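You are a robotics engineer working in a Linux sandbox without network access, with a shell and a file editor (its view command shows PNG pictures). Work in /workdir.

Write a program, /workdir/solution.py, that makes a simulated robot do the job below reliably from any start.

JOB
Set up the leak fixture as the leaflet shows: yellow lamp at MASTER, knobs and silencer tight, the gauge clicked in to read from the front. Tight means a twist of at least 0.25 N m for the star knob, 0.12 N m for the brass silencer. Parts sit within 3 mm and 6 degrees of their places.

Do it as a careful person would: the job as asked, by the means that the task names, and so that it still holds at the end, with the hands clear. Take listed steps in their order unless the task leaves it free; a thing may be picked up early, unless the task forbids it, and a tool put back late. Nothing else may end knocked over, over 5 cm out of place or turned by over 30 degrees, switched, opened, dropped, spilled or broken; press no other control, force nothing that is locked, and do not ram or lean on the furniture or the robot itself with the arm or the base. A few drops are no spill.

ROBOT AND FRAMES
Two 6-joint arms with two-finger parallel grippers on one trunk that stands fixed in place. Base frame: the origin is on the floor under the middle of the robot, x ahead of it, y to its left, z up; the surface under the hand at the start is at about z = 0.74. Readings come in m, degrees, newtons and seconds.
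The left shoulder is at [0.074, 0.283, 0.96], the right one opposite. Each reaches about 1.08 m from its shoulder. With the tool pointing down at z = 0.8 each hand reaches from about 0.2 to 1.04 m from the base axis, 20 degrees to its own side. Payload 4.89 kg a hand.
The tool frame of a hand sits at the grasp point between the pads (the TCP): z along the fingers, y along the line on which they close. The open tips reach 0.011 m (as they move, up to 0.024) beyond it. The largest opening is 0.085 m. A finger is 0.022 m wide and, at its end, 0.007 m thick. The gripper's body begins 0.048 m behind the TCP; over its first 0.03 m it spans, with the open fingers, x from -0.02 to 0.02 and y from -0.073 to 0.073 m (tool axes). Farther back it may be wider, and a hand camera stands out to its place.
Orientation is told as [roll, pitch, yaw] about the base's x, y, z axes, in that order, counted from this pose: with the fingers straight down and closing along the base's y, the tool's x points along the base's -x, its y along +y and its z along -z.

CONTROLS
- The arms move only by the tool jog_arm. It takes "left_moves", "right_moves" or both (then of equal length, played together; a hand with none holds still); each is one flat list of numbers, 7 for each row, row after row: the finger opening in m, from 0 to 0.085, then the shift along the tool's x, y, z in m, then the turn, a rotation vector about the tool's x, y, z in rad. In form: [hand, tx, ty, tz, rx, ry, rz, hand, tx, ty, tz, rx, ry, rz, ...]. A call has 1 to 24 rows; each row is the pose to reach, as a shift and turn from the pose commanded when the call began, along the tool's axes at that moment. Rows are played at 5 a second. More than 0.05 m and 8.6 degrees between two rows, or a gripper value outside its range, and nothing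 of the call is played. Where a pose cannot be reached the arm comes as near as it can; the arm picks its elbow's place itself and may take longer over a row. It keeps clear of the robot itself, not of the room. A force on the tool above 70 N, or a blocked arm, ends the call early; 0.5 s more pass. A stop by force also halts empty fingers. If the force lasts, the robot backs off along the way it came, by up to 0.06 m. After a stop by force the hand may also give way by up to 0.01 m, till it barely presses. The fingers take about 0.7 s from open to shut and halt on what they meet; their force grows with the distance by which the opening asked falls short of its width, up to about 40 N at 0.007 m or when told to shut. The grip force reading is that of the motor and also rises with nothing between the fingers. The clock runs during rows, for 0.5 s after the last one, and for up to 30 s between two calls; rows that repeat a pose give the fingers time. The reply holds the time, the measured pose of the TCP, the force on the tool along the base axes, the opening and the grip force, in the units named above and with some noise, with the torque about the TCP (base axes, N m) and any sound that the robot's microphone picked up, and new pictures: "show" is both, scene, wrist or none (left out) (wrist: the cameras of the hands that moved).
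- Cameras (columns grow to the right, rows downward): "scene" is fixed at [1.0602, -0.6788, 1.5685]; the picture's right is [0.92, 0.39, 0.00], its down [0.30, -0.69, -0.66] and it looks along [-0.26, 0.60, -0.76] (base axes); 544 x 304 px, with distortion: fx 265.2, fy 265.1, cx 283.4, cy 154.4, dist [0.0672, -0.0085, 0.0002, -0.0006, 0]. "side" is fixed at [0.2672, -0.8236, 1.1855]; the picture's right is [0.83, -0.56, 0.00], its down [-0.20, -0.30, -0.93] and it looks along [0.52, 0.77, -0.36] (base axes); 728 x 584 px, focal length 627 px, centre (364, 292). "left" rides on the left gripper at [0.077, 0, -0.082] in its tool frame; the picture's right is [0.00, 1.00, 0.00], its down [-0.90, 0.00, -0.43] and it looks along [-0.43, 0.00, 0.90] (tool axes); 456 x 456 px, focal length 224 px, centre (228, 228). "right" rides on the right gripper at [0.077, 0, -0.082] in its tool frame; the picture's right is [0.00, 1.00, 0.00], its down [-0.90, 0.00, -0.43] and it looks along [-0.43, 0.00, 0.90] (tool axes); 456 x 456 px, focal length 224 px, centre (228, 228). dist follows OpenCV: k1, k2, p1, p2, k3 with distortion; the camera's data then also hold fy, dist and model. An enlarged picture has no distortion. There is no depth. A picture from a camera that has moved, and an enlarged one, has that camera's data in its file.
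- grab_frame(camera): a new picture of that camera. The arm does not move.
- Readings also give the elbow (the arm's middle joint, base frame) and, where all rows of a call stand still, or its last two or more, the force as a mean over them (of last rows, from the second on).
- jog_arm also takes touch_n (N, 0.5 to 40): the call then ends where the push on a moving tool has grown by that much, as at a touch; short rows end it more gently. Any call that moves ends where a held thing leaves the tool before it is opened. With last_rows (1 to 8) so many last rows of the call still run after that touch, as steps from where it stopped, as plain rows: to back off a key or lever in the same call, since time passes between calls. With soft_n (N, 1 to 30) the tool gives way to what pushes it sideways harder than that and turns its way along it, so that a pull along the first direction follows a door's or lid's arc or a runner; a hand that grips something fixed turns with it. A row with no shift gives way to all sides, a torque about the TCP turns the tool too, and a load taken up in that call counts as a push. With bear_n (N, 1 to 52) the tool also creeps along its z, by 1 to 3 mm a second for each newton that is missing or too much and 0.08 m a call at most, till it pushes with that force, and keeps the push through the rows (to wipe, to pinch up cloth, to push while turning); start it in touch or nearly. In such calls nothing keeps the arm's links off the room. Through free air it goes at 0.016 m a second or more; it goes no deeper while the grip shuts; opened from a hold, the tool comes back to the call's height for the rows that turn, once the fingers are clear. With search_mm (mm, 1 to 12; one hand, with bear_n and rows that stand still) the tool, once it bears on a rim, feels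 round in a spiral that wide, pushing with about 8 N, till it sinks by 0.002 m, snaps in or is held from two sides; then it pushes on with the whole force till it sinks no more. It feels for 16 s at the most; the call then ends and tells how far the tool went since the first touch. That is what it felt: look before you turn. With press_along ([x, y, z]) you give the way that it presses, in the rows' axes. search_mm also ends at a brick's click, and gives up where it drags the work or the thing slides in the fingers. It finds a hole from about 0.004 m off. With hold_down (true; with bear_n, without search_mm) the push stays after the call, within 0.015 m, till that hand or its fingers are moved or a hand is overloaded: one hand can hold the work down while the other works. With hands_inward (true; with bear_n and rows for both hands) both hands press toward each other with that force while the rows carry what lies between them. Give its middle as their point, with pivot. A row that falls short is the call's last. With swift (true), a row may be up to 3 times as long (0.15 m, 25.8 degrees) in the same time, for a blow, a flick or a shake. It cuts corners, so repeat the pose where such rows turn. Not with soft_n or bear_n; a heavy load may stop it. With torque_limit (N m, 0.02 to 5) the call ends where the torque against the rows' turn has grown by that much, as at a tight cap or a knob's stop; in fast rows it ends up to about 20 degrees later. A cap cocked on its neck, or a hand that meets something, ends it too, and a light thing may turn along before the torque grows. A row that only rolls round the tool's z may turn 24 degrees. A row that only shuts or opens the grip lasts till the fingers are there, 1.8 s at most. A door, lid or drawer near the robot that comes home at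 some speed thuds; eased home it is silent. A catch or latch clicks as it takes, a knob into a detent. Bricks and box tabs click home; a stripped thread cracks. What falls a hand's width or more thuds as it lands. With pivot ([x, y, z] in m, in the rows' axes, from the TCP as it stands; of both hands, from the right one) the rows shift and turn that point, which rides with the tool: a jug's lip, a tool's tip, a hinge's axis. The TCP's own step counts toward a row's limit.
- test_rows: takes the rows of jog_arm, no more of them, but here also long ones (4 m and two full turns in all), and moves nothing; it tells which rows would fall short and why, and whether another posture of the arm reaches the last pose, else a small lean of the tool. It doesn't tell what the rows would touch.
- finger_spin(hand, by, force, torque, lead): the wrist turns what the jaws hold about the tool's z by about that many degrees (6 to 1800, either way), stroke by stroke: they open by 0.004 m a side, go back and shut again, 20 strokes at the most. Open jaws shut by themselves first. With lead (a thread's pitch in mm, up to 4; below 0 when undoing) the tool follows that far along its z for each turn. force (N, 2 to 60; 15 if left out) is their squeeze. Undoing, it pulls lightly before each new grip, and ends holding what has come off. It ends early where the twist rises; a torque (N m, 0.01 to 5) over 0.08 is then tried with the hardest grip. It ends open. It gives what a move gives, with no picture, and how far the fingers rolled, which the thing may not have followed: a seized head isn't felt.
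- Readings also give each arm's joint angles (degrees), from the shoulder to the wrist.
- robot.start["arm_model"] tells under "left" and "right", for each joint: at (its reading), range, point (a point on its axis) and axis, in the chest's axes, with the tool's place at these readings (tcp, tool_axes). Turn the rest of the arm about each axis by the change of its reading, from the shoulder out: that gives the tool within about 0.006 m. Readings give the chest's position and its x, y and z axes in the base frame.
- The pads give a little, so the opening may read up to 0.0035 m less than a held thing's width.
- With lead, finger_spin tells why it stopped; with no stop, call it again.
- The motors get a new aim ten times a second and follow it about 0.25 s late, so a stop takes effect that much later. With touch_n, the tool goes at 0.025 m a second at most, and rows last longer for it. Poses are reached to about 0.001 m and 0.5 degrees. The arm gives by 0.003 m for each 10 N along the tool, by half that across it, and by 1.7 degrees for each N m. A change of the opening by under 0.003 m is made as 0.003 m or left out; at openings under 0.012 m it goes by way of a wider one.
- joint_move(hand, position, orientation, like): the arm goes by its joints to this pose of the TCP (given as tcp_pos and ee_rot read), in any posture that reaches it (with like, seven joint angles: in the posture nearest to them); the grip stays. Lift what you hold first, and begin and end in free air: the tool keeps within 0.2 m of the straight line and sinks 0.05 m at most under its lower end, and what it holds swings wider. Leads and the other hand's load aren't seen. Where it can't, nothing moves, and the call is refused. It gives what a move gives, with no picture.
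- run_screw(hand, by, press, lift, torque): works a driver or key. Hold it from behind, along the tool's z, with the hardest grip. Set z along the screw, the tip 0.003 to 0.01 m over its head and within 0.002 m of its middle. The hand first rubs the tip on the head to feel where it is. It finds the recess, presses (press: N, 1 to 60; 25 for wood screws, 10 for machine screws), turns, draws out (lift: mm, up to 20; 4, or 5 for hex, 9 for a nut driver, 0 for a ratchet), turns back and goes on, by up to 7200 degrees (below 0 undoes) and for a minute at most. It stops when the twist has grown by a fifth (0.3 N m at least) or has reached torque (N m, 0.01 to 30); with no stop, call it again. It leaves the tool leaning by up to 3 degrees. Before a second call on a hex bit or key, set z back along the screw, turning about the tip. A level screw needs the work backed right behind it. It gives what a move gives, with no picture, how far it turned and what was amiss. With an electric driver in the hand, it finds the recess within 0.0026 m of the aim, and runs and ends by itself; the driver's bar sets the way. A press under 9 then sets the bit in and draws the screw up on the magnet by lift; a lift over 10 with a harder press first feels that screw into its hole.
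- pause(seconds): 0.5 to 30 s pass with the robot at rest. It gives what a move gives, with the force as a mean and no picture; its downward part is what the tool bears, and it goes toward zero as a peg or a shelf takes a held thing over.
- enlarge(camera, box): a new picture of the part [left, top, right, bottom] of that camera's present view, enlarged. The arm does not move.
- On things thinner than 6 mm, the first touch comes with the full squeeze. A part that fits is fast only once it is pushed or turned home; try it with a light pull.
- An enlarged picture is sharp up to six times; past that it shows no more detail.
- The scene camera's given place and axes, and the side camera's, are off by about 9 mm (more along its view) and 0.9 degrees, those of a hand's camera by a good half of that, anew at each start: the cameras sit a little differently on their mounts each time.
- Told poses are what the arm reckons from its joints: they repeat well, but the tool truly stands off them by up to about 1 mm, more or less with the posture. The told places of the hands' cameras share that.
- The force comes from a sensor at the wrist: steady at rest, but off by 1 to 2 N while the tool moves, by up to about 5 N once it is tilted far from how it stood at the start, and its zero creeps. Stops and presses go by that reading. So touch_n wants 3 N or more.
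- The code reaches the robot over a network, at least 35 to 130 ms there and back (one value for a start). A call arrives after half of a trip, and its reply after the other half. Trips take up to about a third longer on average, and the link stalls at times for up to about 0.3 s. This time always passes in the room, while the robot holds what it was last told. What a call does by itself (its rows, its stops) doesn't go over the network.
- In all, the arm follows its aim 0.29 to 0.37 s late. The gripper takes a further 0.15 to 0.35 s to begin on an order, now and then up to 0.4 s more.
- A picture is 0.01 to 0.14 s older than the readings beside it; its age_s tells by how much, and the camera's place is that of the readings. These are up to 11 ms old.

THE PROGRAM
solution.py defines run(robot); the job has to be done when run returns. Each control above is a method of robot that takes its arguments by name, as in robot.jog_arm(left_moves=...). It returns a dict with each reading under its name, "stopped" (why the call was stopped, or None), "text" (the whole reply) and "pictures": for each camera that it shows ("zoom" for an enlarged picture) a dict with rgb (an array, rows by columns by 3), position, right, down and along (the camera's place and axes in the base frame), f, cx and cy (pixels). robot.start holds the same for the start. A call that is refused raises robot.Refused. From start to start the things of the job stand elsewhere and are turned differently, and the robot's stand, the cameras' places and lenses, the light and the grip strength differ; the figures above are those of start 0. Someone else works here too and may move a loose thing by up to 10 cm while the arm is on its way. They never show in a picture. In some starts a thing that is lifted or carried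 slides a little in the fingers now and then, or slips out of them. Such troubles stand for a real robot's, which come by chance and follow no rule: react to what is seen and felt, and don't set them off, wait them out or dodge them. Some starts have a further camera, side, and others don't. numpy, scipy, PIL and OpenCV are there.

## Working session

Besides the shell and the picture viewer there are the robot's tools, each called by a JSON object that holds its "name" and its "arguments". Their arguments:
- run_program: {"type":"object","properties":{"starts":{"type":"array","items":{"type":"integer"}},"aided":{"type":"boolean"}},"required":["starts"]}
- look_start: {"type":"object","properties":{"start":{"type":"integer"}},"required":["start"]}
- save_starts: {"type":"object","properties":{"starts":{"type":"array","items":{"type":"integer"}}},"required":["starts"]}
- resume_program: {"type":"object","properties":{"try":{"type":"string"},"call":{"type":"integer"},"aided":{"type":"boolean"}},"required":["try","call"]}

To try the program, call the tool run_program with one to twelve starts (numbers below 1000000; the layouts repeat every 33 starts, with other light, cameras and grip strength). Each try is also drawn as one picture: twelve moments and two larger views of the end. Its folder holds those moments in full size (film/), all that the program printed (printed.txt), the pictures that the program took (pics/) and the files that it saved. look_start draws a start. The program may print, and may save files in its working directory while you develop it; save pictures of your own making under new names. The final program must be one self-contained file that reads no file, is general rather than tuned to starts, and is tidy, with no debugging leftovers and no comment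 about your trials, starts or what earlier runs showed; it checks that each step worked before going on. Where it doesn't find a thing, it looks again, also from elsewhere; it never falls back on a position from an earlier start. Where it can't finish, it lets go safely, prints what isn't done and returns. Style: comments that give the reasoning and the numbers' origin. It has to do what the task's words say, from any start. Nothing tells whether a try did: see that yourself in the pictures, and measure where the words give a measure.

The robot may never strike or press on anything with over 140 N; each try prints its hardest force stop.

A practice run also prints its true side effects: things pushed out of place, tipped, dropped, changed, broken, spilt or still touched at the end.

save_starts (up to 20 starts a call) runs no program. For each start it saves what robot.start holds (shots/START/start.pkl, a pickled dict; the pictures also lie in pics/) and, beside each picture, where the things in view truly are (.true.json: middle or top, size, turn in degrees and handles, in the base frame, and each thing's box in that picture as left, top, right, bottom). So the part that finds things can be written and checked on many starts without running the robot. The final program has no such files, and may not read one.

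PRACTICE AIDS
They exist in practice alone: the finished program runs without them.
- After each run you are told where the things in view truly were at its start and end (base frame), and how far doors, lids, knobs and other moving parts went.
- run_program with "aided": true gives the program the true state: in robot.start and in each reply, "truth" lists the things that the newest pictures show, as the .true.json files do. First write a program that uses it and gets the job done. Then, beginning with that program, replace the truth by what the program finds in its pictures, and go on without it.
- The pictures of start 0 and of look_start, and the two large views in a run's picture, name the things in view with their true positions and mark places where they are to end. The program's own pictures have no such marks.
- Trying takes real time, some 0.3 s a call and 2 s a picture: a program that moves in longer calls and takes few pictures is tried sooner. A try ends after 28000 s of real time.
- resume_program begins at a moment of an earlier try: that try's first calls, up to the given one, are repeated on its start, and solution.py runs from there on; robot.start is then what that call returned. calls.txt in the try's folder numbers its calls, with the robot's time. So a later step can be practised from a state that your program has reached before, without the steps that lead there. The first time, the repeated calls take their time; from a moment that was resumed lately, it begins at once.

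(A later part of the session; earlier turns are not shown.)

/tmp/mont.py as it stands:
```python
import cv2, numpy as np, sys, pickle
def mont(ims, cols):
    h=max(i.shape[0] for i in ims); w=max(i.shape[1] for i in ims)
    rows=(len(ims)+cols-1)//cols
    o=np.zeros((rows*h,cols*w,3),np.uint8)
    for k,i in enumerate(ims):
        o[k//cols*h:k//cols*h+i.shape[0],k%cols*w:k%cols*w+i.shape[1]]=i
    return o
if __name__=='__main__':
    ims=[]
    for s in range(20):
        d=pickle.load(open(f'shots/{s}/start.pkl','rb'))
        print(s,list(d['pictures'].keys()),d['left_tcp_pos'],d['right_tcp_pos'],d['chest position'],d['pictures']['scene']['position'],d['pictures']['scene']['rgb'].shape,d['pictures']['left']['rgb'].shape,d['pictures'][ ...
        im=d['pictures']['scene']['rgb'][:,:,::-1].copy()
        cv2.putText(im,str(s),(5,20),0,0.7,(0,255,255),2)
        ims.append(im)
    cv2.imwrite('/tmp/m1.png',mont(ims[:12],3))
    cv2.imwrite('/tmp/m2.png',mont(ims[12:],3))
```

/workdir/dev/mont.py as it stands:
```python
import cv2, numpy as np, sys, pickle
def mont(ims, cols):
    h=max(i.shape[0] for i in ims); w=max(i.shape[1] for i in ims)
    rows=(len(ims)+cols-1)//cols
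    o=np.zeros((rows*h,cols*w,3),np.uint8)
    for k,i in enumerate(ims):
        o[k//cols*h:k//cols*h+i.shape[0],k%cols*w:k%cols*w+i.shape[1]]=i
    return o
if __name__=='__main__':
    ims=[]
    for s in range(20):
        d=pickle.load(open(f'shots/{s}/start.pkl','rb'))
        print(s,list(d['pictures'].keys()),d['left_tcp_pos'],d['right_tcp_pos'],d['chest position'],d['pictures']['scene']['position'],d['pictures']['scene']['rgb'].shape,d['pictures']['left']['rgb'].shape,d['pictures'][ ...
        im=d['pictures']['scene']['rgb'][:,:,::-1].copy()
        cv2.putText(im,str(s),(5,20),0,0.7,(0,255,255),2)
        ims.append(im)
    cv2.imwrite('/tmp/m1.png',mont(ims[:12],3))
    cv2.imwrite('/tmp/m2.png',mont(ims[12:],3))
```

View /tmp/a.png

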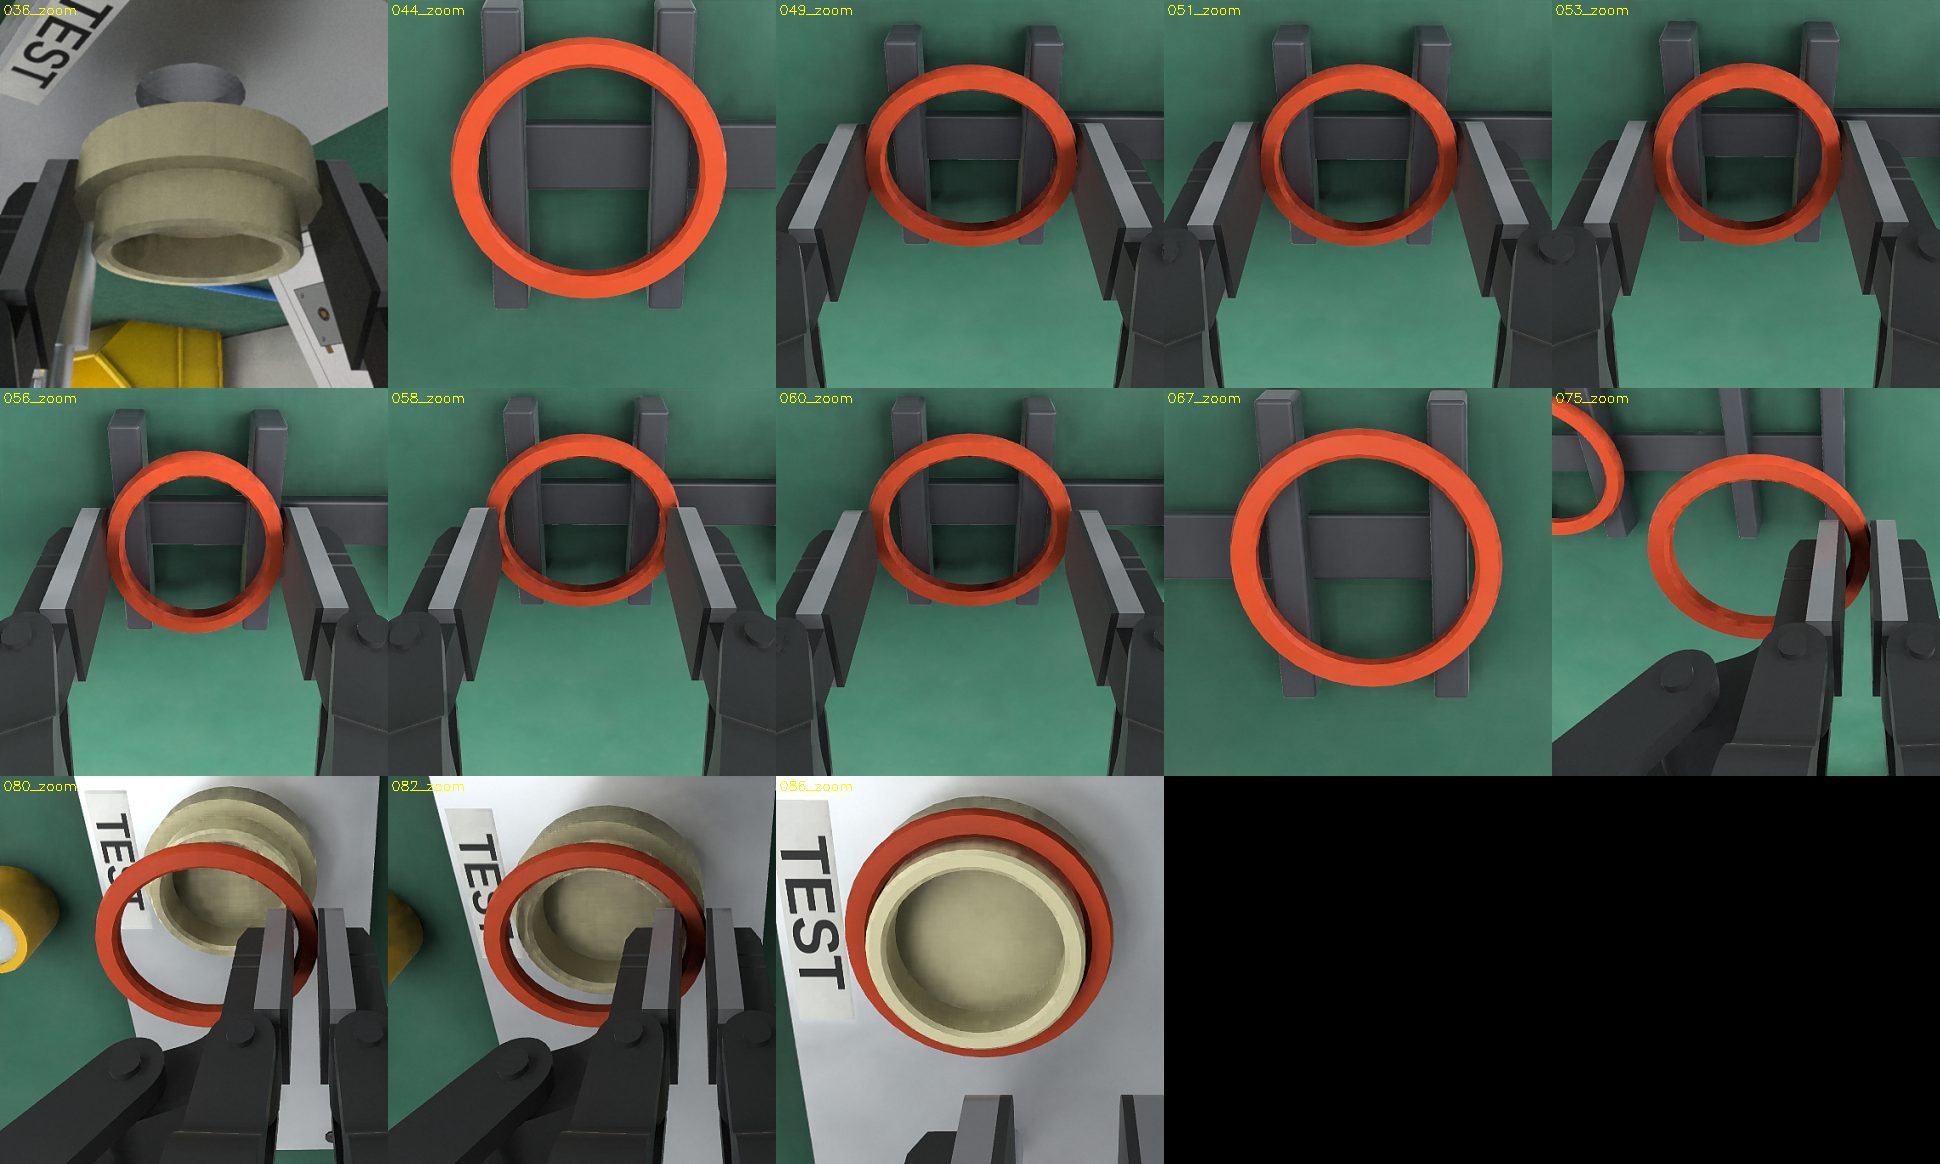

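```bash
cd /workdir; ls; ls dev runs; cat dev/a_core.py
```

```text
dev
pics
runs
shots
solution.py
start0
dev:
a_core.py
b_see.py
ba.py
ba0.json
ba1.json
ba2.py
ba3.py
ba4.py
c_shapes.py
e1.py
e2.py
e3.py
lib0.py
m.py
mk
mont.py
mount0.pkl
off.py
ortho.py
t1.py
vt.py
x1.py
x_common.py

runs:
002_start0
003_start0
004_start0
005_start0
006_start0
007_start0
008_start0
import cv2
import numpy as np
from scipy.optimize import least_squares
from scipy.spatial.transform import Rotation

MM = 0.001
BENCH = 0.74
UP = np.array([0.0, 0.0, 1.0])


# ---------------------------------------------------------------- poses (4 x 4 matrices)

def shift(x=0.0, y=0.0, z=0.0):
    pose = np.eye(4)
    pose[:3, 3] = x, y, z
    return pose


def turn(axis, degrees):
    i, j = {'x': (1, 2), 'y': (2, 0), 'z': (0, 1)}[axis]
    pose = np.eye(4)
    pose[i, i] = pose[j, j] = np.cos(np.radians(degrees))
    pose[j, i] = np.sin(np.radians(degrees))
    pose[i, j] = -pose[j, i]
    return pose


def twist(vector):
    """Pose from a shift and a rotation vector."""
    pose = shift(*vector[:3])
    pose[:3, :3] = cv2.Rodrigues(np.array(vector[3:6], float))[0]
    return pose


def untwist(pose):
    return np.r_[pose[:3, 3], Rotation.from_matrix(pose[:3, :3]).as_rotvec()]


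def apply(pose, points):
    return np.asarray(points) @ pose[:3, :3].T + pose[:3, 3]


def wrap(degrees, period=360):
    return (degrees + period / 2) % period - period / 2


def yaw_of(pose):
    """Heading read off the y axis, which stays level when a hand tilts."""
    return np.degrees(np.arctan2(-pose[0, 1], pose[1, 1]))


def lean_of(pose):
    return np.degrees(np.arccos(np.clip(pose[2, 2], -1, 1)))


def raised(pose, height):
    return shift(z=height) @ pose


def hand_pose(point, yaw, tilt=0.0):
    """Fingers down, turned by yaw, then tilted about their closing line to point ahead."""
    return shift(*point) @ turn('z', yaw) @ turn('y', 180 - tilt)


inv = np.linalg.inv


class Trouble(Exception):
    """A step did not work as planned."""


# ---------------------------------------------------------------- the arms

WIDE = 0.085
CAMERA = shift(0.0766, 0, -0.0818) @ turn('y', -25.44) @ turn('z', 90)


def tip_depth(opening):
    """How far the finger tips reach beyond the TCP (measured by touching the bench)."""
    return np.interp(opening / MM, [0, 6, 20, 37, 48, 58, 70, 85],
                     [23.9, 24.2, 24.1, 22.8, 21.2, 19.2, 16.2, 11.0]) * MM


class Arm:
    # Link lengths from robot.start['arm_model']: upper arm and forearm together, the sideways
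    # offset of the wrist, and the two wrist links.
    LINKS, OFFSET, WRIST, TOOL = 0.817, 0.134, 0.100, 0.242
    STRETCH = 0.811  # leaves the elbow bent by 14 degrees, where the arm still tracks well
    ROLL = 168       # the last joint ends at 175 degrees

    def __init__(self, robot, side, base):
        self.robot, self.side, self.base = robot, side, np.array(base)
        self.sign = 1 if side == 'left' else -1
        self.mount = np.zeros(6)  # how the camera truly sits against its told place
        self.read(robot.start)
        self.grip = min(WIDE, self.width)

    def read(self, reply):
        self.reply = reply
        self.pose = shift(*reply[self.side + '_tcp_pos'])
        roll, pitch, yaw = reply[self.side + '_ee_rot']
        self.pose = self.pose @ turn('z', yaw) @ turn('y', pitch) @ turn('x', roll) @ turn('y', 180)
        self.width = reply[self.side + '_width']
        self.force = np.array(reply.get(self.side + '_mean force', reply[self.side + '_contact_force']))
        self.moment = np.array(reply[self.side + '_moment'])
        return reply['stopped']

    def posture(self, pose):
        """Distance from shoulder to wrist, and the last joint's angle, for one or many poses."""
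        along = pose[..., :3, 2]
        wrist = pose[..., :3, 3] - self.TOOL * along - self.base
        radius = np.maximum(np.hypot(wrist[..., 0], wrist[..., 1]), self.OFFSET)
        heading = np.arctan2(wrist[..., 1], wrist[..., 0]) + self.sign * np.arcsin(self.OFFSET / radius)
        across = np.stack([-np.sin(heading), np.cos(heading), 0 * heading], -1)
        ahead = np.cross(along, across)
        ahead /= np.linalg.norm(ahead, axis=-1, keepdims=True)
        wrist = wrist - self.WRIST * ahead + self.sign * self.OFFSET * across
        roll = np.arctan2(-(ahead * pose[..., :3, 1]).sum(-1), -(ahead * pose[..., :3, 0]).sum(-1))
        return np.linalg.norm(wrist, axis=-1), np.degrees(roll)

    def reaches(self, pose, margin=0.0):
        stretch, roll = self.posture(pose)
        return (stretch < self.STRETCH - margin) & (np.abs(roll) < self.ROLL)

    def within_reach(self, pose):
        """The pose, drawn towards the shoulder as far as the arm's length asks."""
        for _ in range(4):
            excess = self.posture(pose)[0] - self.STRETCH
            if excess <= 0:
                break
            inward = (self.base - pose[:3, 3]) * [1, 1, 0]
            pose = shift(*inward * excess / np.linalg.norm(inward)) @ pose
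        return pose

    def line(self, start, goal, step):
        """Poses from start to goal, turning the way round that the last joint allows."""
        swing = wrap(yaw_of(goal) - yaw_of(start))
        roll = self.posture(goal)[1] - self.posture(start)[1]
        swing += 360 * round((roll - swing) / 360)
        first, last = turn('z', -yaw_of(start)) @ start, turn('z', -yaw_of(goal)) @ goal
        first[:3, 3] = last[:3, 3] = 0
        tilt = untwist(inv(first) @ last)
        way = goal[:3, 3] - start[:3, 3]
        angle = np.hypot(swing, np.degrees(np.linalg.norm(tilt)))
        count = int(max(np.linalg.norm(way) / step, angle / 7.5)) + 1
        return [shift(*start[:3, 3] + way * t) @ turn('z', yaw_of(start) + swing * t) @ first @ twist(tilt * t)
                for t in np.arange(1, count + 1) / count]

    def play(self, poses, **options):
        """Runs the poses as rows. Returns why the arm stopped early, or None."""
        origin = self.pose
        for at in range(0, len(poses), 23):
            chunk = poses[at:at + 23]
            rows = [float(v) for pose in chunk for v in (self.grip, *untwist(inv(origin) @ pose))]
            stopped = self.read(self.robot.jog_arm(**{self.side + '_moves': rows}, **options))
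            if stopped:
                return stopped
            origin = chunk[-1]
        return None

    def move(self, *goals, step=0.035, rest=1, **options):
        poses, start = [], self.pose
        for goal in goals:
            poses += self.line(start, goal, step)
            start = goal
        return self.play([self.within_reach(pose) for pose in poses + [start] * rest], **options)

    def settle(self, goal):
        """Trims away the millimetre by which a long move may miss."""
        for _ in range(2):
            error = untwist(inv(self.pose) @ goal)
            if np.linalg.norm(error[:3]) < 0.3 * MM and np.linalg.norm(error[3:]) < 0.005:
                break
            self.move(goal, rest=2)

        self.grip = float(np.clip(opening, 0, WIDE))
        return self.play([self.pose] * 2)

    def touch(self, goal, force=4.0, **options):
        """Creeps to the goal; tells whether something was met on the way."""
        return bool(self.move(goal, step=0.003, rest=1, touch_n=force, **options))

    def picture(self):
        return View(self.robot.grab_frame(camera=self.side)['pictures'][self.side], self)

    def close_up(self, point, radius):
        """An enlarged picture of the ball of this radius round the point."""
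        lens = self.robot.start['pictures'][self.side]
        size = lens['rgb'].shape[0]
        x, y, z = apply(inv(self.pose @ CAMERA @ twist(self.mount)), point)
        half = np.clip(lens['f'] * radius * np.linalg.norm([x, y, z]) / z ** 2, size / 12, size / 2)
        u, v = np.clip([lens['cx'] + lens['f'] * x / z, lens['cy'] + lens['f'] * y / z], half, size - half)
        box = [int(u - half), int(v - half), int(u - half) + int(2 * half), int(v - half) + int(2 * half)]
        return View(self.robot.enlarge(camera=self.side, box=box)['pictures']['zoom'], self)
```

```bash
cd /workdir; cat dev/b_see.py; cat dev/c_shapes.py
```

```text
# ---------------------------------------------------------------- seeing: shapes fitted to edges

# Mixes of red, green and blue in which a thing is brighter than what lies round it.
CHANNELS = {'light': (.33, .34, .33), 'dark': (-.33, -.34, -.33), 'warm': (1, 0, -1), 'red': (1, -1, 0),
            'blue': (-.5, -.5, 1), 'pale': (0, 0, 1), 'grey': (1, 0, 0), 'black': (.3, -1, 0)}


def disc(radius, z, x=0.0, y=0.0, corners=36):
    angle = np.arange(corners) * 2 * np.pi / corners
    return np.stack([x + radius * np.cos(angle), y + radius * np.sin(angle), z + 0 * angle], 1) * MM


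def turned(*profile, **where):
    """A convex turned body from (radius, height) pairs in mm."""
    return np.concatenate([disc(radius, z, **where) for radius, z in profile])


def box(xs, ys, zs):
    return np.array([(x, y, z) for x in xs for y in ys for z in zs], float) * MM


def hand_blocks(opening):
    """The gripper as convex blocks in the tool frame, measured on side views of it."""
    half, tip = opening / 2 / MM, tip_depth(opening) / MM
    blocks = [box((-20, 20), (-42, 42), (-115, -72)), box((-15, 15), (-24, 24), (-72, -48)),
              box((-55, 40), (-38, 38), (-250, -92)), box((60, 101), (-22, 22), (-128, -90))]
    for side in (-1, 1):
        def block(width, ys, zs):
            return box((-width / 2, width / 2), [side * y for y in ys], zs)
        blocks += [block(22, (half, half + 7), (tip - 38, tip)),
                   block(16, (half + 7, half + 14), (tip - 42, tip - 6)),
                   np.r_[block(28, (half, half + 18), [tip - 39]), block(36, (half, half + 33), [tip - 47]),
                         block(40, (8, 66 + half / 6), [-85])]]
    return blocks


class View:
    """One picture of a hand's camera, with the hand's state when it was taken."""

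    def __init__(self, picture, arm):
        self.arm, self.hand, self.opening = arm, arm.pose, arm.width
        self.rgb = picture['rgb'].astype(np.float32)
        self.focal = np.array([picture['f'], picture.get('fy', picture['f'])])
        self.centre = np.array([picture['cx'], picture['cy']])
        self.distortion = picture.get('dist')
        self.told = shift(*picture['position'])
        axes = np.array([picture['right'], picture['down'], picture['along']]).T
        self.told[:3, :3] = Rotation.from_matrix(axes).as_matrix()
        self.zoom = picture['f'] / 224
        self.layers = {}

    def camera(self):
        return self.told @ twist(self.arm.mount)

    def pixels(self, points):
        """Where points given in the camera's frame appear."""
        xy = points[..., :2] / np.maximum(points[..., 2:], 0.005)
        if self.distortion is not None:
            k1, k2, _, _, k3 = self.distortion[:5]
            r2 = np.minimum((xy ** 2).sum(-1, keepdims=True), 3)
            xy = xy * (1 + r2 * (k1 + r2 * (k2 + r2 * k3)))
        return self.centre + self.focal * xy

    def project(self, points):
        return self.pixels(apply(inv(self.camera()), points))

    def on_level(self, pixel, height):
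        """The point at this height that a pixel shows."""
        camera, ray = self.camera(), np.ones(np.shape(pixel)[:-1] + (3,))
        for _ in range(6):
            ray[..., :2] += (pixel - self.pixels(ray)) / self.focal if _ else (pixel - self.centre) / self.focal - 1
        ray = ray @ camera[:3, :3].T
        return camera[:3, 3] + ray * (height - camera[2, 3]) / np.minimum(ray[..., 2:], -0.02)

    def layer(self, channel):
        if channel not in self.layers:
            self.layers[channel] = cv2.GaussianBlur(self.rgb @ np.float32(CHANNELS[channel]), (0, 0), 0.7)
        return self.layers[channel]

    def unhidden(self):
        """Mask of the pixels that the hand itself does not cover."""
        if 'hand' not in self.layers:
            mask = np.ones(self.rgb.shape[:2], np.uint8)
            for block in hand_blocks(self.opening)[:2] + hand_blocks(self.opening)[4:]:
                corners = np.clip(self.project(apply(self.hand, block)), -2e4, 2e4)
                cv2.fillConvexPoly(mask, cv2.convexHull(np.int32(corners)), 0)
            self.layers['hand'] = cv2.erode(mask, np.ones((2 * int(3 * self.zoom) + 1,) * 2, np.uint8))
        return self.layers['hand']

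    def shows(self, pixels):
        return sample(self.unhidden(), pixels, cv2.INTER_NEAREST, cv2.BORDER_CONSTANT) > 0


def sample(image, pixels, how=cv2.INTER_LINEAR, border=cv2.BORDER_REPLICATE):
    """The image's values at these places (a pixel's middle lies at its index plus a half)."""
    shape = pixels.shape[:-1]
    grid = np.float32(np.clip(pixels, -3e4, 3e4) - 0.5).reshape(shape[0], -1, 2)
    return cv2.remap(image, grid, None, how, borderMode=border).reshape(shape + image.shape[2:])


def outline(view, pose, shape):
    """Points along the outline that a shape would show: (channel, points, outward normals).

    A shape is a list of (channel, convex pieces); the pieces of one entry make one patch of colour."""
    to_camera = inv(view.camera()) @ pose
    for channel, pieces in shape:
        hulls = []
        for piece in pieces:
            pixels = view.pixels(apply(to_camera, piece))
            order = cv2.convexHull(np.float32(pixels), returnPoints=False)[:, 0]
            side = np.roll(pixels[order], -1, 0) - pixels[order]
            length = np.linalg.norm(side, axis=1) + 1e-9
            hulls.append((piece[order], pixels[order], side[:, ::-1] * [1, -1] / length[:, None], length))
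        for corners, pixels, normals, length in hulls:
            if apply(to_camera, corners)[:, 2].min() < 0.02 or length.sum() > 6000:
                continue
            run = np.r_[0, np.cumsum(length)]
            at = np.interp(np.arange(0.5, run[-1], 1.5 * view.zoom ** 0.8 + 0.5), run, np.arange(len(run)))
            index, part = at.astype(int), (at % 1)[:, None]
            points = corners[index] * (1 - part) + np.roll(corners, -1, 0)[index] * part
            seen = view.pixels(apply(to_camera, points))
            keep = view.shows(seen) if len(seen) else np.zeros(0, bool)
            for _, others, facing, _ in hulls:
                if others is not pixels:
                    keep &= ((seen @ facing.T) - (others * facing).sum(1)).max(1) > 0.5
            if keep.any():
                yield channel, points[keep], normals[index][keep]


def find_edges(layer, pixels, normals, reach):
    """Where along each normal the layer falls most steeply, and how steeply."""
    offsets = np.arange(-reach - 1, reach + 1.01, 0.5)
    lines = pixels[:, None] + offsets[:, None] * normals[:, None]
    beside = normals[:, None, ::-1] * [0.8, -0.8]
    profile = sum(sample(layer, lines + k * beside, cv2.INTER_CUBIC) for k in (-1, 0, 1)) / 3
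    fall = profile[:, :-2] - profile[:, 2:]
    best = np.argmax(fall[:, 1:-1], 1) + 1
    before, peak, after = (fall[np.arange(len(best)), best + k] for k in (-1, 0, 1))
    fraction = np.clip((before - after) / 2 / np.minimum(before - 2 * peak + after, -1e-6), -1, 1)
    return offsets[best + 1] + fraction / 2, peak * (peak >= np.maximum(before, after))


def fit_edges(views, shape, place, spread, reach):
    """Moves a shape till its outline lies on the pictures' edges.

    place(x) gives the shape's pose and sets whatever else the unknowns x stand for; spread is how far
    each unknown may be expected from 0, and reach how far off (m) the outline may lie at first.
    Returns x and the share of the outline that was found on an edge."""
    spread = np.array(spread, float)
    x, share = np.zeros(len(spread)), 0.0
    for scale in (1, 0.7, 0.45, 0.25, 0.12, 0):
        pose, matches, expected = place(x), [], 0
        for view in views:
            found = []
            depth = max(apply(inv(view.camera()), pose[:3, 3])[2], 0.05)
            span = np.clip(scale * reach * view.focal[0] / depth, 1 + view.zoom / 3, 45)
            for channel, points, normals in outline(view, pose, shape):
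                pixels = view.project(apply(pose, points))
                offset, steepness = find_edges(view.layer(channel), pixels, normals, span)
                good = steepness > max(2.5, 0.25 * np.percentile(steepness, 80))
                found.append((points[good], (pixels + offset[:, None] * normals)[good], normals[good]))
                expected += len(points)
            if found:
                matches.append((view, span / 5, *map(np.concatenate, zip(*found))))
        if sum(len(match[2]) for match in matches) < 8:
            return x, 0.0

        def misses(scaled):
            pose = place(scaled * spread)
            return np.concatenate([((view.project(apply(pose, points)) - edges) * normals).sum(1) / tolerance
                                   for view, tolerance, points, edges, normals in matches] + [scaled])

        solution = least_squares(misses, x / spread, loss=soft_loss(len(x)), diff_step=None, max_nfev=6)
        x = solution.x * spread
        share = np.sum(np.abs(solution.fun[:-len(x)]) < 2.5) / expected
    place(x)
    return x, share


def soft_loss(priors):
    """Cauchy loss on the edges, so that wrong matches hardly pull; plain squares on the priors."""
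    def loss(z):
        rho = np.array([np.log1p(z), 1 / (1 + z), 0 * z])
        rho[0, -priors:], rho[1, -priors:] = z[-priors:], 1
        return rho
    return loss


def fit_pose(views, shape, guess, spread, reach):
    """Fits a pose near the guess; spread is in mm and degrees about the guess's own axes (0: fixed)."""
    spread = np.array(spread) * np.repeat([MM, np.pi / 180], 3)
    free = spread > 0

    def place(x):
        vector = np.zeros(6)
        vector[free] = x
        return guess @ twist(vector)

    x, share = fit_edges(views, shape, place, spread[free], reach)
    return place(x), share


# ---------------------------------------------------------------- the kit (mm, measured in close-ups)

def ring_pieces(count=24):
    section = [(25, 1.2), (26.2, 0), (28.8, 0), (30, 1.2), (30, 3.8), (28.8, 5), (26.2, 5), (25, 3.8)]
    cuts = np.stack([disc(radius, z, corners=2 * count) for radius, z in section], 1)
    return [np.concatenate([cuts[(2 * k + j) % (2 * count)] for j in range(3)]) for k in range(count)]


LOBES = [turned((3.6, 10), (4.5, 11), (4.5, 22), (2.6, 24), x=x, y=y, corners=16) for x, y, _ in disc(14, 0, corners=6) / MM]
LAMP_BODY = turned((18, 0), (18.5, 0.6), (18.5, 23), (17.5, 24))
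LENS = ('pale', [disc(14, 24)])
SHAPES = {
    'nest': [('warm', [turned((29, 6), (29, 20)), turned((24, 20), (24, 28.5), (23, 29.5))])],
    'ring': [('red', ring_pieces())],
    'yellow lamp': [('warm', [LAMP_BODY]), LENS],
    'black lamp': [('black', [LAMP_BODY]), LENS],
    'bell': [('blue', [turned((29, 25), (29, 30))]), ('grey', [disc(8, 36)])],
    'bar': [('red', [box((-128, 128), (-14, 14), (0, 14))]), ('dark', [disc(5, 14, x=-112), disc(5, 14, x=112)])],
    'knob': [('red', LOBES + [turned((14.8, 10), (14.8, 22), (13, 24))])],
    'gauge': [('light', [disc(18.9, 42)])],
    'silencer': [('warm', [turned((6.5, 0), (6.5, 8)), turned((11, 8), (11, 18), corners=6),
                           turned((8, 18), (5.5, 37), (4.5, 38))])],
}
PLATE = [('dark', [turned((4, 0), (3.8, 0.8), x=x, y=y, corners=16) for x in (-38, 38) for y in (-203, 203)]),
         ('warm', [box((-47.5, -33.5), (17, 73), [0]), turned((9, 0), (9, 22), y=175)]),
         ('light', [box((-47.5, -33.5), (-73, -17), [0])])]
```

```bash
cd /workdir; cat dev/x_common.py; cat dev/x1.py; cat dev/mk; cat dev/off.py; cat dev/m.py
```

```text
MOUNT0={'right':np.array([0.06,-3.1,4.65,-3.56,8.94,-0.45])*MM,'left':np.array([-4.12,-8.04,7.02,-1.17,0.31,-3.15])*MM}
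PL=shift(.8902,-.0503,.762)
def arms(robot):
    A=[Arm(robot,'left',(0.06,0.42,0.96)),Arm(robot,'right',(0.06,-0.42,0.96))]
    for a in A: a.mount=MOUNT0[a.side]
    return A
def park(a):
    a.move(raised(a.pose,max(0,0.93-a.pose[2,3])),hand_pose((0.6,0.45*a.sign,1.0),0))
def hold(width,floor,mid,tilt,x=0,y=0):
    tip=floor+11*abs(np.sin(np.radians(tilt)))
    d=(mid-tip)/np.cos(np.radians(tilt))
    return hand_pose(np.array([x,y,mid])*MM,0,tilt)@shift(z=d*MM-tip_depth(width*MM))
def st(a,txt=''):
    r=a.reply
    print(f"{txt} t={r['t']} p={np.round(a.pose[:3,3]*1000,1)} yaw={yaw_of(a.pose):.1f} w={a.width*1000:.1f} gf={r[a.side+'_grip_force']} F={a.force} M={a.moment} stop={(r['stopped'] or '')[:90]}", {k:v for k,v in r.items() if 'sound' in k or 'hear' in k or 'mic' in k})
def locate(a,name,guess,rad=0.04,spread=(5,5,0,0,0,0)):
    v=a.close_up(guess[:3,3]+[0,0,.015],rad)
    P,sh=fit_pose([v],SHAPES[name],guess,spread,.005)
    print('located',name,np.round(P[:3,3]*1000,2),round(yaw_of(P),1),round(sh,2))
    return P
def inhand(a,name,H,rad=0.045):
    g=a.pose@inv(H)
    v=a.close_up(g[:3,3]+[0,0,.015],rad)
    P,sh=fit_pose([v],SHAPES[name],g,(3,3,3,5,5,0),.004)
    d=untwist(inv(g)@P)
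    print('inhand',name,np.round(d[:3]*1000,2),np.round(np.degrees(d[3:]),1),round(sh,2))
    return inv(P)@a.pose
def pick(a,name,guess,yaw,H,width,squeeze=7,pre=14,spread=(5,5,0,0,0,0),rad=.04):
    g=guess@turn('z',yaw)
    a.grip=min(WIDE,(width+pre)*MM)
    a.move(raised(a.pose,max(0,0.90-a.pose[2,3])),raised(g@H,0.11),rest=2)
    P=locate(a,name,g,rad,spread)
    a.move(raised(P@H,0.035)); a.settle(raised(P@H,0.035))
    a.touch(P@H,6); st(a,'at grasp')
    H=inv(P)@a.pose
    a.set_grip((width-squeeze)*MM); st(a,'closed')
    a.move(raised(a.pose,0.05),rest=3); st(a,'lifted')
    return H
def place(a,name,H,goal,clear=0.02,over=0.004,force=5):
    a.move(raised(a.pose,max(0,0.90-a.pose[2,3])),raised(goal@H,max(0.05,0.90-(goal@H)[2,3])),raised(goal@H,clear),rest=2); a.settle(raised(goal@H,clear)); st(a,'hover')
    inhand(a,name,H)
    a.touch(raised(goal@H,-over),force); st(a,'down')
    print('   part z above goal',round(((a.pose@inv(H))[2,3]-goal[2,3])*1000,2))
def release(a,by=0.012):
    a.set_grip(a.width+by); st(a,'open')
    a.move(raised(a.pose,0.06),rest=2)
def tr(a,name):
    print([(t['centre'],t['yaw'],t['tilt']) for t in a.reply.get('truth',[]) if t['name']==name])
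def run(robot):
    L,R=arms(robot)
    for c,y0,sy,y1,tilt in (((.809,.134,.74),0,45,40,20),((.688,.089,.74),0,-45,-55,25)):
        H=pick(L,'nest',shift(*c),y0,hold(58,8,15,tilt),58); inhand(L,'nest',H)
        goal=PL@shift(0,sy*MM,-.006)@turn('z',y1)
        place(L,'nest',H,goal); release(L)
    park(L)
    H=hold(56,-3,2.5,0); R.grip=.07
    g=shift(.654,-.356,.752)@turn('z',22)
    R.move(raised(g@H,.11)); P=locate(R,'ring',g); R.move(raised(P@H,.02)); R.touch(P@H)
    for w in (57,54,51,48):
        R.set_grip(w*MM); st(R); inhand(R,'ring',H)
    R.move(raised(R.pose,.01),rest=3); st(R); inhand(R,'ring',H)
    R.set_grip(.055); st(R); inhand(R,'ring',H)
    R.touch(raised(R.pose,-.01)); release(R,.02)
    H=pick(R,'ring',shift(.620,-.272,.752),22,hold(5,0.7,2.5,0,y=27.2),5,squeeze=5,pre=12)
    inhand(R,'ring',H)
    goal=PL@shift(0,-45*MM,.014)@turn('z',-90)
    place(R,'ring',H,goal,clear=.025); inhand(R,'ring',H); release(R,.008); locate(R,'ring',goal)
#!/bin/bash
cd /workdir/dev; cat a_core.py b_see.py c_shapes.py x_common.py $1 > ../solution.py; date
"""offline helpers"""
import json,glob,os,sys,pickle,types
for f in ('a_core','b_see','c_shapes'): exec(open('/workdir/dev/'+f+'.py').read())
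from mont import mont
class FakeArm:
    def __init__(s,side,mount=None): s.side=side; s.mount=np.zeros(6) if mount is None else np.array(mount); s.width=0.085
def load(f,arm,width=0.085):
    d=json.load(open(f[:-4]+'.json')); d={k:(np.array(v) if isinstance(v,list) else v) for k,v in d.items()}
    d['rgb']=cv2.imread(f)[:,:,::-1].copy()
    arm.width=width; arm.pose=np.eye(4); v=View(d,arm); v.hand=v.told@inv(CAMERA); v.id=os.path.basename(f)[:-4]
    return v
def loadrun(D,arms):
    V={};arm=None
    for f in sorted(glob.glob(D+'/pics/*.png')):
        b=os.path.basename(f)
        if b.startswith('000') or 'scene' in b or 'side' in b: continue
        if 'left' in b: arm='left'
        if 'right' in b: arm='right'
        V[int(b[:3])]=load(f,arms[arm])
    return V
def draw(v,items,text='',scale=1):
    im=np.uint8(v.rgb[:,:,::-1]).copy()
    e=cv2.Canny(v.unhidden()*255,50,100)>0; im[e]=(255,255,0)
    im=cv2.resize(im,None,fx=scale,fy=scale,interpolation=cv2.INTER_CUBIC)
    for pose,shape in items:
        for ch,P,N in outline(v,pose,shape):
            for a in v.project(apply(pose,P))*scale-.5: cv2.circle(im,tuple(np.round(a*8).astype(int)),7,(255,0,255),-1,cv2.LINE_AA,3)
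    cv2.putText(im,getattr(v,'id','')+' '+text,(3,14),0,.45,(0,255,255))
    return im
#!/usr/bin/env python3
"""m.py out cols [-r] [-s scale] files..."""
import sys,cv2,os
sys.path.insert(0,'/workdir/dev')
from mont import mont
a=sys.argv[1:]; out=a.pop(0); cols=int(a.pop(0)); rot=False; sc=1
while a[0].startswith('-'):
    o=a.pop(0)
    if o=='-r': rot=True
    if o=='-s': sc=float(a.pop(0))
ims=[]
for f in a:
    i=cv2.imread(f)
    if rot: i=cv2.rotate(i,cv2.ROTATE_180)
    if sc!=1: i=cv2.resize(i,None,fx=sc,fy=sc,interpolation=cv2.INTER_AREA if sc<1 else cv2.INTER_CUBIC)
    cv2.putText(i,os.path.basename(f)[:-4][:24],(3,14),0,0.45,(0,255,255),1)
    ims.append(i)
cv2.imwrite(out,mont(ims,cols))
```

```bash
cd /workdir; ls shots/0 shots/0/pics start0/pics pics | head -60; python3 dev/m.py /tmp/a.png 2 start0/pics/000_scene.png start0/pics/000_side.png start0/pics/000_left.png start0/pics/000_right.png; cat shots/0/pics/*side*.true.json | head -c 6000
```

```text
pics:

shots/0:
pics
start.pkl

shots/0/pics:
000_left.json
000_left.png
000_left.true.json
000_right.json
000_right.png
000_right.true.json
000_scene.json
000_scene.png
000_scene.true.json
000_side.json
000_side.png
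000_side.true.json

start0/pics:
000_left.json
000_left.png
000_right.json
000_right.png
000_scene.json
000_scene.png
000_side.json
000_side.png
{"time_s": 0.0, "things": [{"name": "nylon nest", "centre": [0.688, 0.089, 0.755], "size": [0.058, 0.058, 0.03], "yaw": -48.0, "tilt": 0, "foot_top_z": [0.74, 0.769], "box": [252, 295, 287, 320]}, {"name": "seal ring", "centre": [0.62, -0.272, 0.754], "size": [0.06, 0.06, 0.005], "yaw": -68.0, "tilt": 0, "foot_top_z": [0.752, 0.757], "box": [325, 405, 375, 436]}, {"name": "master marker lamp", "centre": [0.791, -0.125, 0.753], "size": [0.037, 0.037, 0.026], "yaw": 44.0, "tilt": 0, "foot_top_z": [0.74, 0.766], "box": [380, 329, 405, 354]}, {"name": "test bell", "centre": [0.682, 0.253, 0.758], "size": [0.058, 0.058, 0.036], "yaw": 165.0, "tilt": 0, "foot_top_z": [0.74, 0.776], "box": [212, 268, 245, 293]}, {"name": "nylon nest", "centre": [0.809, 0.134, 0.755], "size": [0.058, 0.058, 0.03], "yaw": 166.0, "tilt": 0, "foot_top_z": [0.74, 0.769], "box": [302, 274, 334, 296]}, {"name": "seal ring", "centre": [0.654, -0.356, 0.754], "size": [0.06, 0.06, 0.005], "yaw": -68.0, "tilt": 0, "foot_top_z": [0.752, 0.757], "box": [389, 428, 442, 463]}, {"name": "marker lamp", "centre": [0.779, -0.019, 0.753], "size": [0.037, 0.037, 0.026], "yaw": -91.0, "tilt": 0, "foot_top_z": [0.74, 0.766], "box": [337, 308, 360, 330]}, {"name": "test bell", "centre": [0.94, 0.416, 0.758], "size": [0.058, 0.058, 0.036], "yaw": 127.0, "tilt": 0, "foot_top_z": [0.74, 0.776], "box": [293, 228, 319, 247]}, {"name": "clamp bar", "centre": [0.609, -0.088, 0.747], "size": [0.256, 0.028, 0.014], "yaw": -157.0, "tilt": 0, "foot_top_z": [0.74, 0.754], "box": [200, 328, 333, 415]}, {"name": "star knob", "centre": [0.927, -0.342, 0.752], "size": [0.037, 0.037, 0.024],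 "yaw": -75.0, "tilt": 0, "foot_top_z": [0.74, 0.764], "box": [551, 362, 583, 386]}, {"name": "star knob", "centre": [0.962, -0.419, 0.752], "size": [0.037, 0.037, 0.024], "yaw": -118.0, "tilt": 0, "foot_top_z": [0.74, 0.764], "box": [617, 378, 649, 404]}, {"name": "pressure gauge", "centre": [0.809, 0.294, 0.767], "size": [0.042, 0.042, 0.042], "yaw": -39.0, "tilt": 0, "foot_top_z": [0.746, 0.788], "box": [268, 244, 289, 261]}, {"name": "brass silencer", "centre": [0.91, 0.185, 0.751], "size": [0.022, 0.022, 0.038], "yaw": 162.0, "tilt": 90, "foot_top_z": [0.74, 0.762], "box": [339, 264, 352, 271]}, {"name": "seal rest", "centre": [0.637, -0.314, 0.746], "size": [0.134, 0.07, 0.012], "yaw": -68.0, "tilt": 0, "foot_top_z": [0.74, 0.752], "box": [318, 404, 447, 479]}, {"name": "fittings holder", "centre": [0.8, 0.268, 0.75], "size": [0.12, 0.05, 0.02], "yaw": -109.0, "tilt": 0, "foot_top_z": [0.74, 0.76], "box": [265, 256, 298, 285]}]}
```

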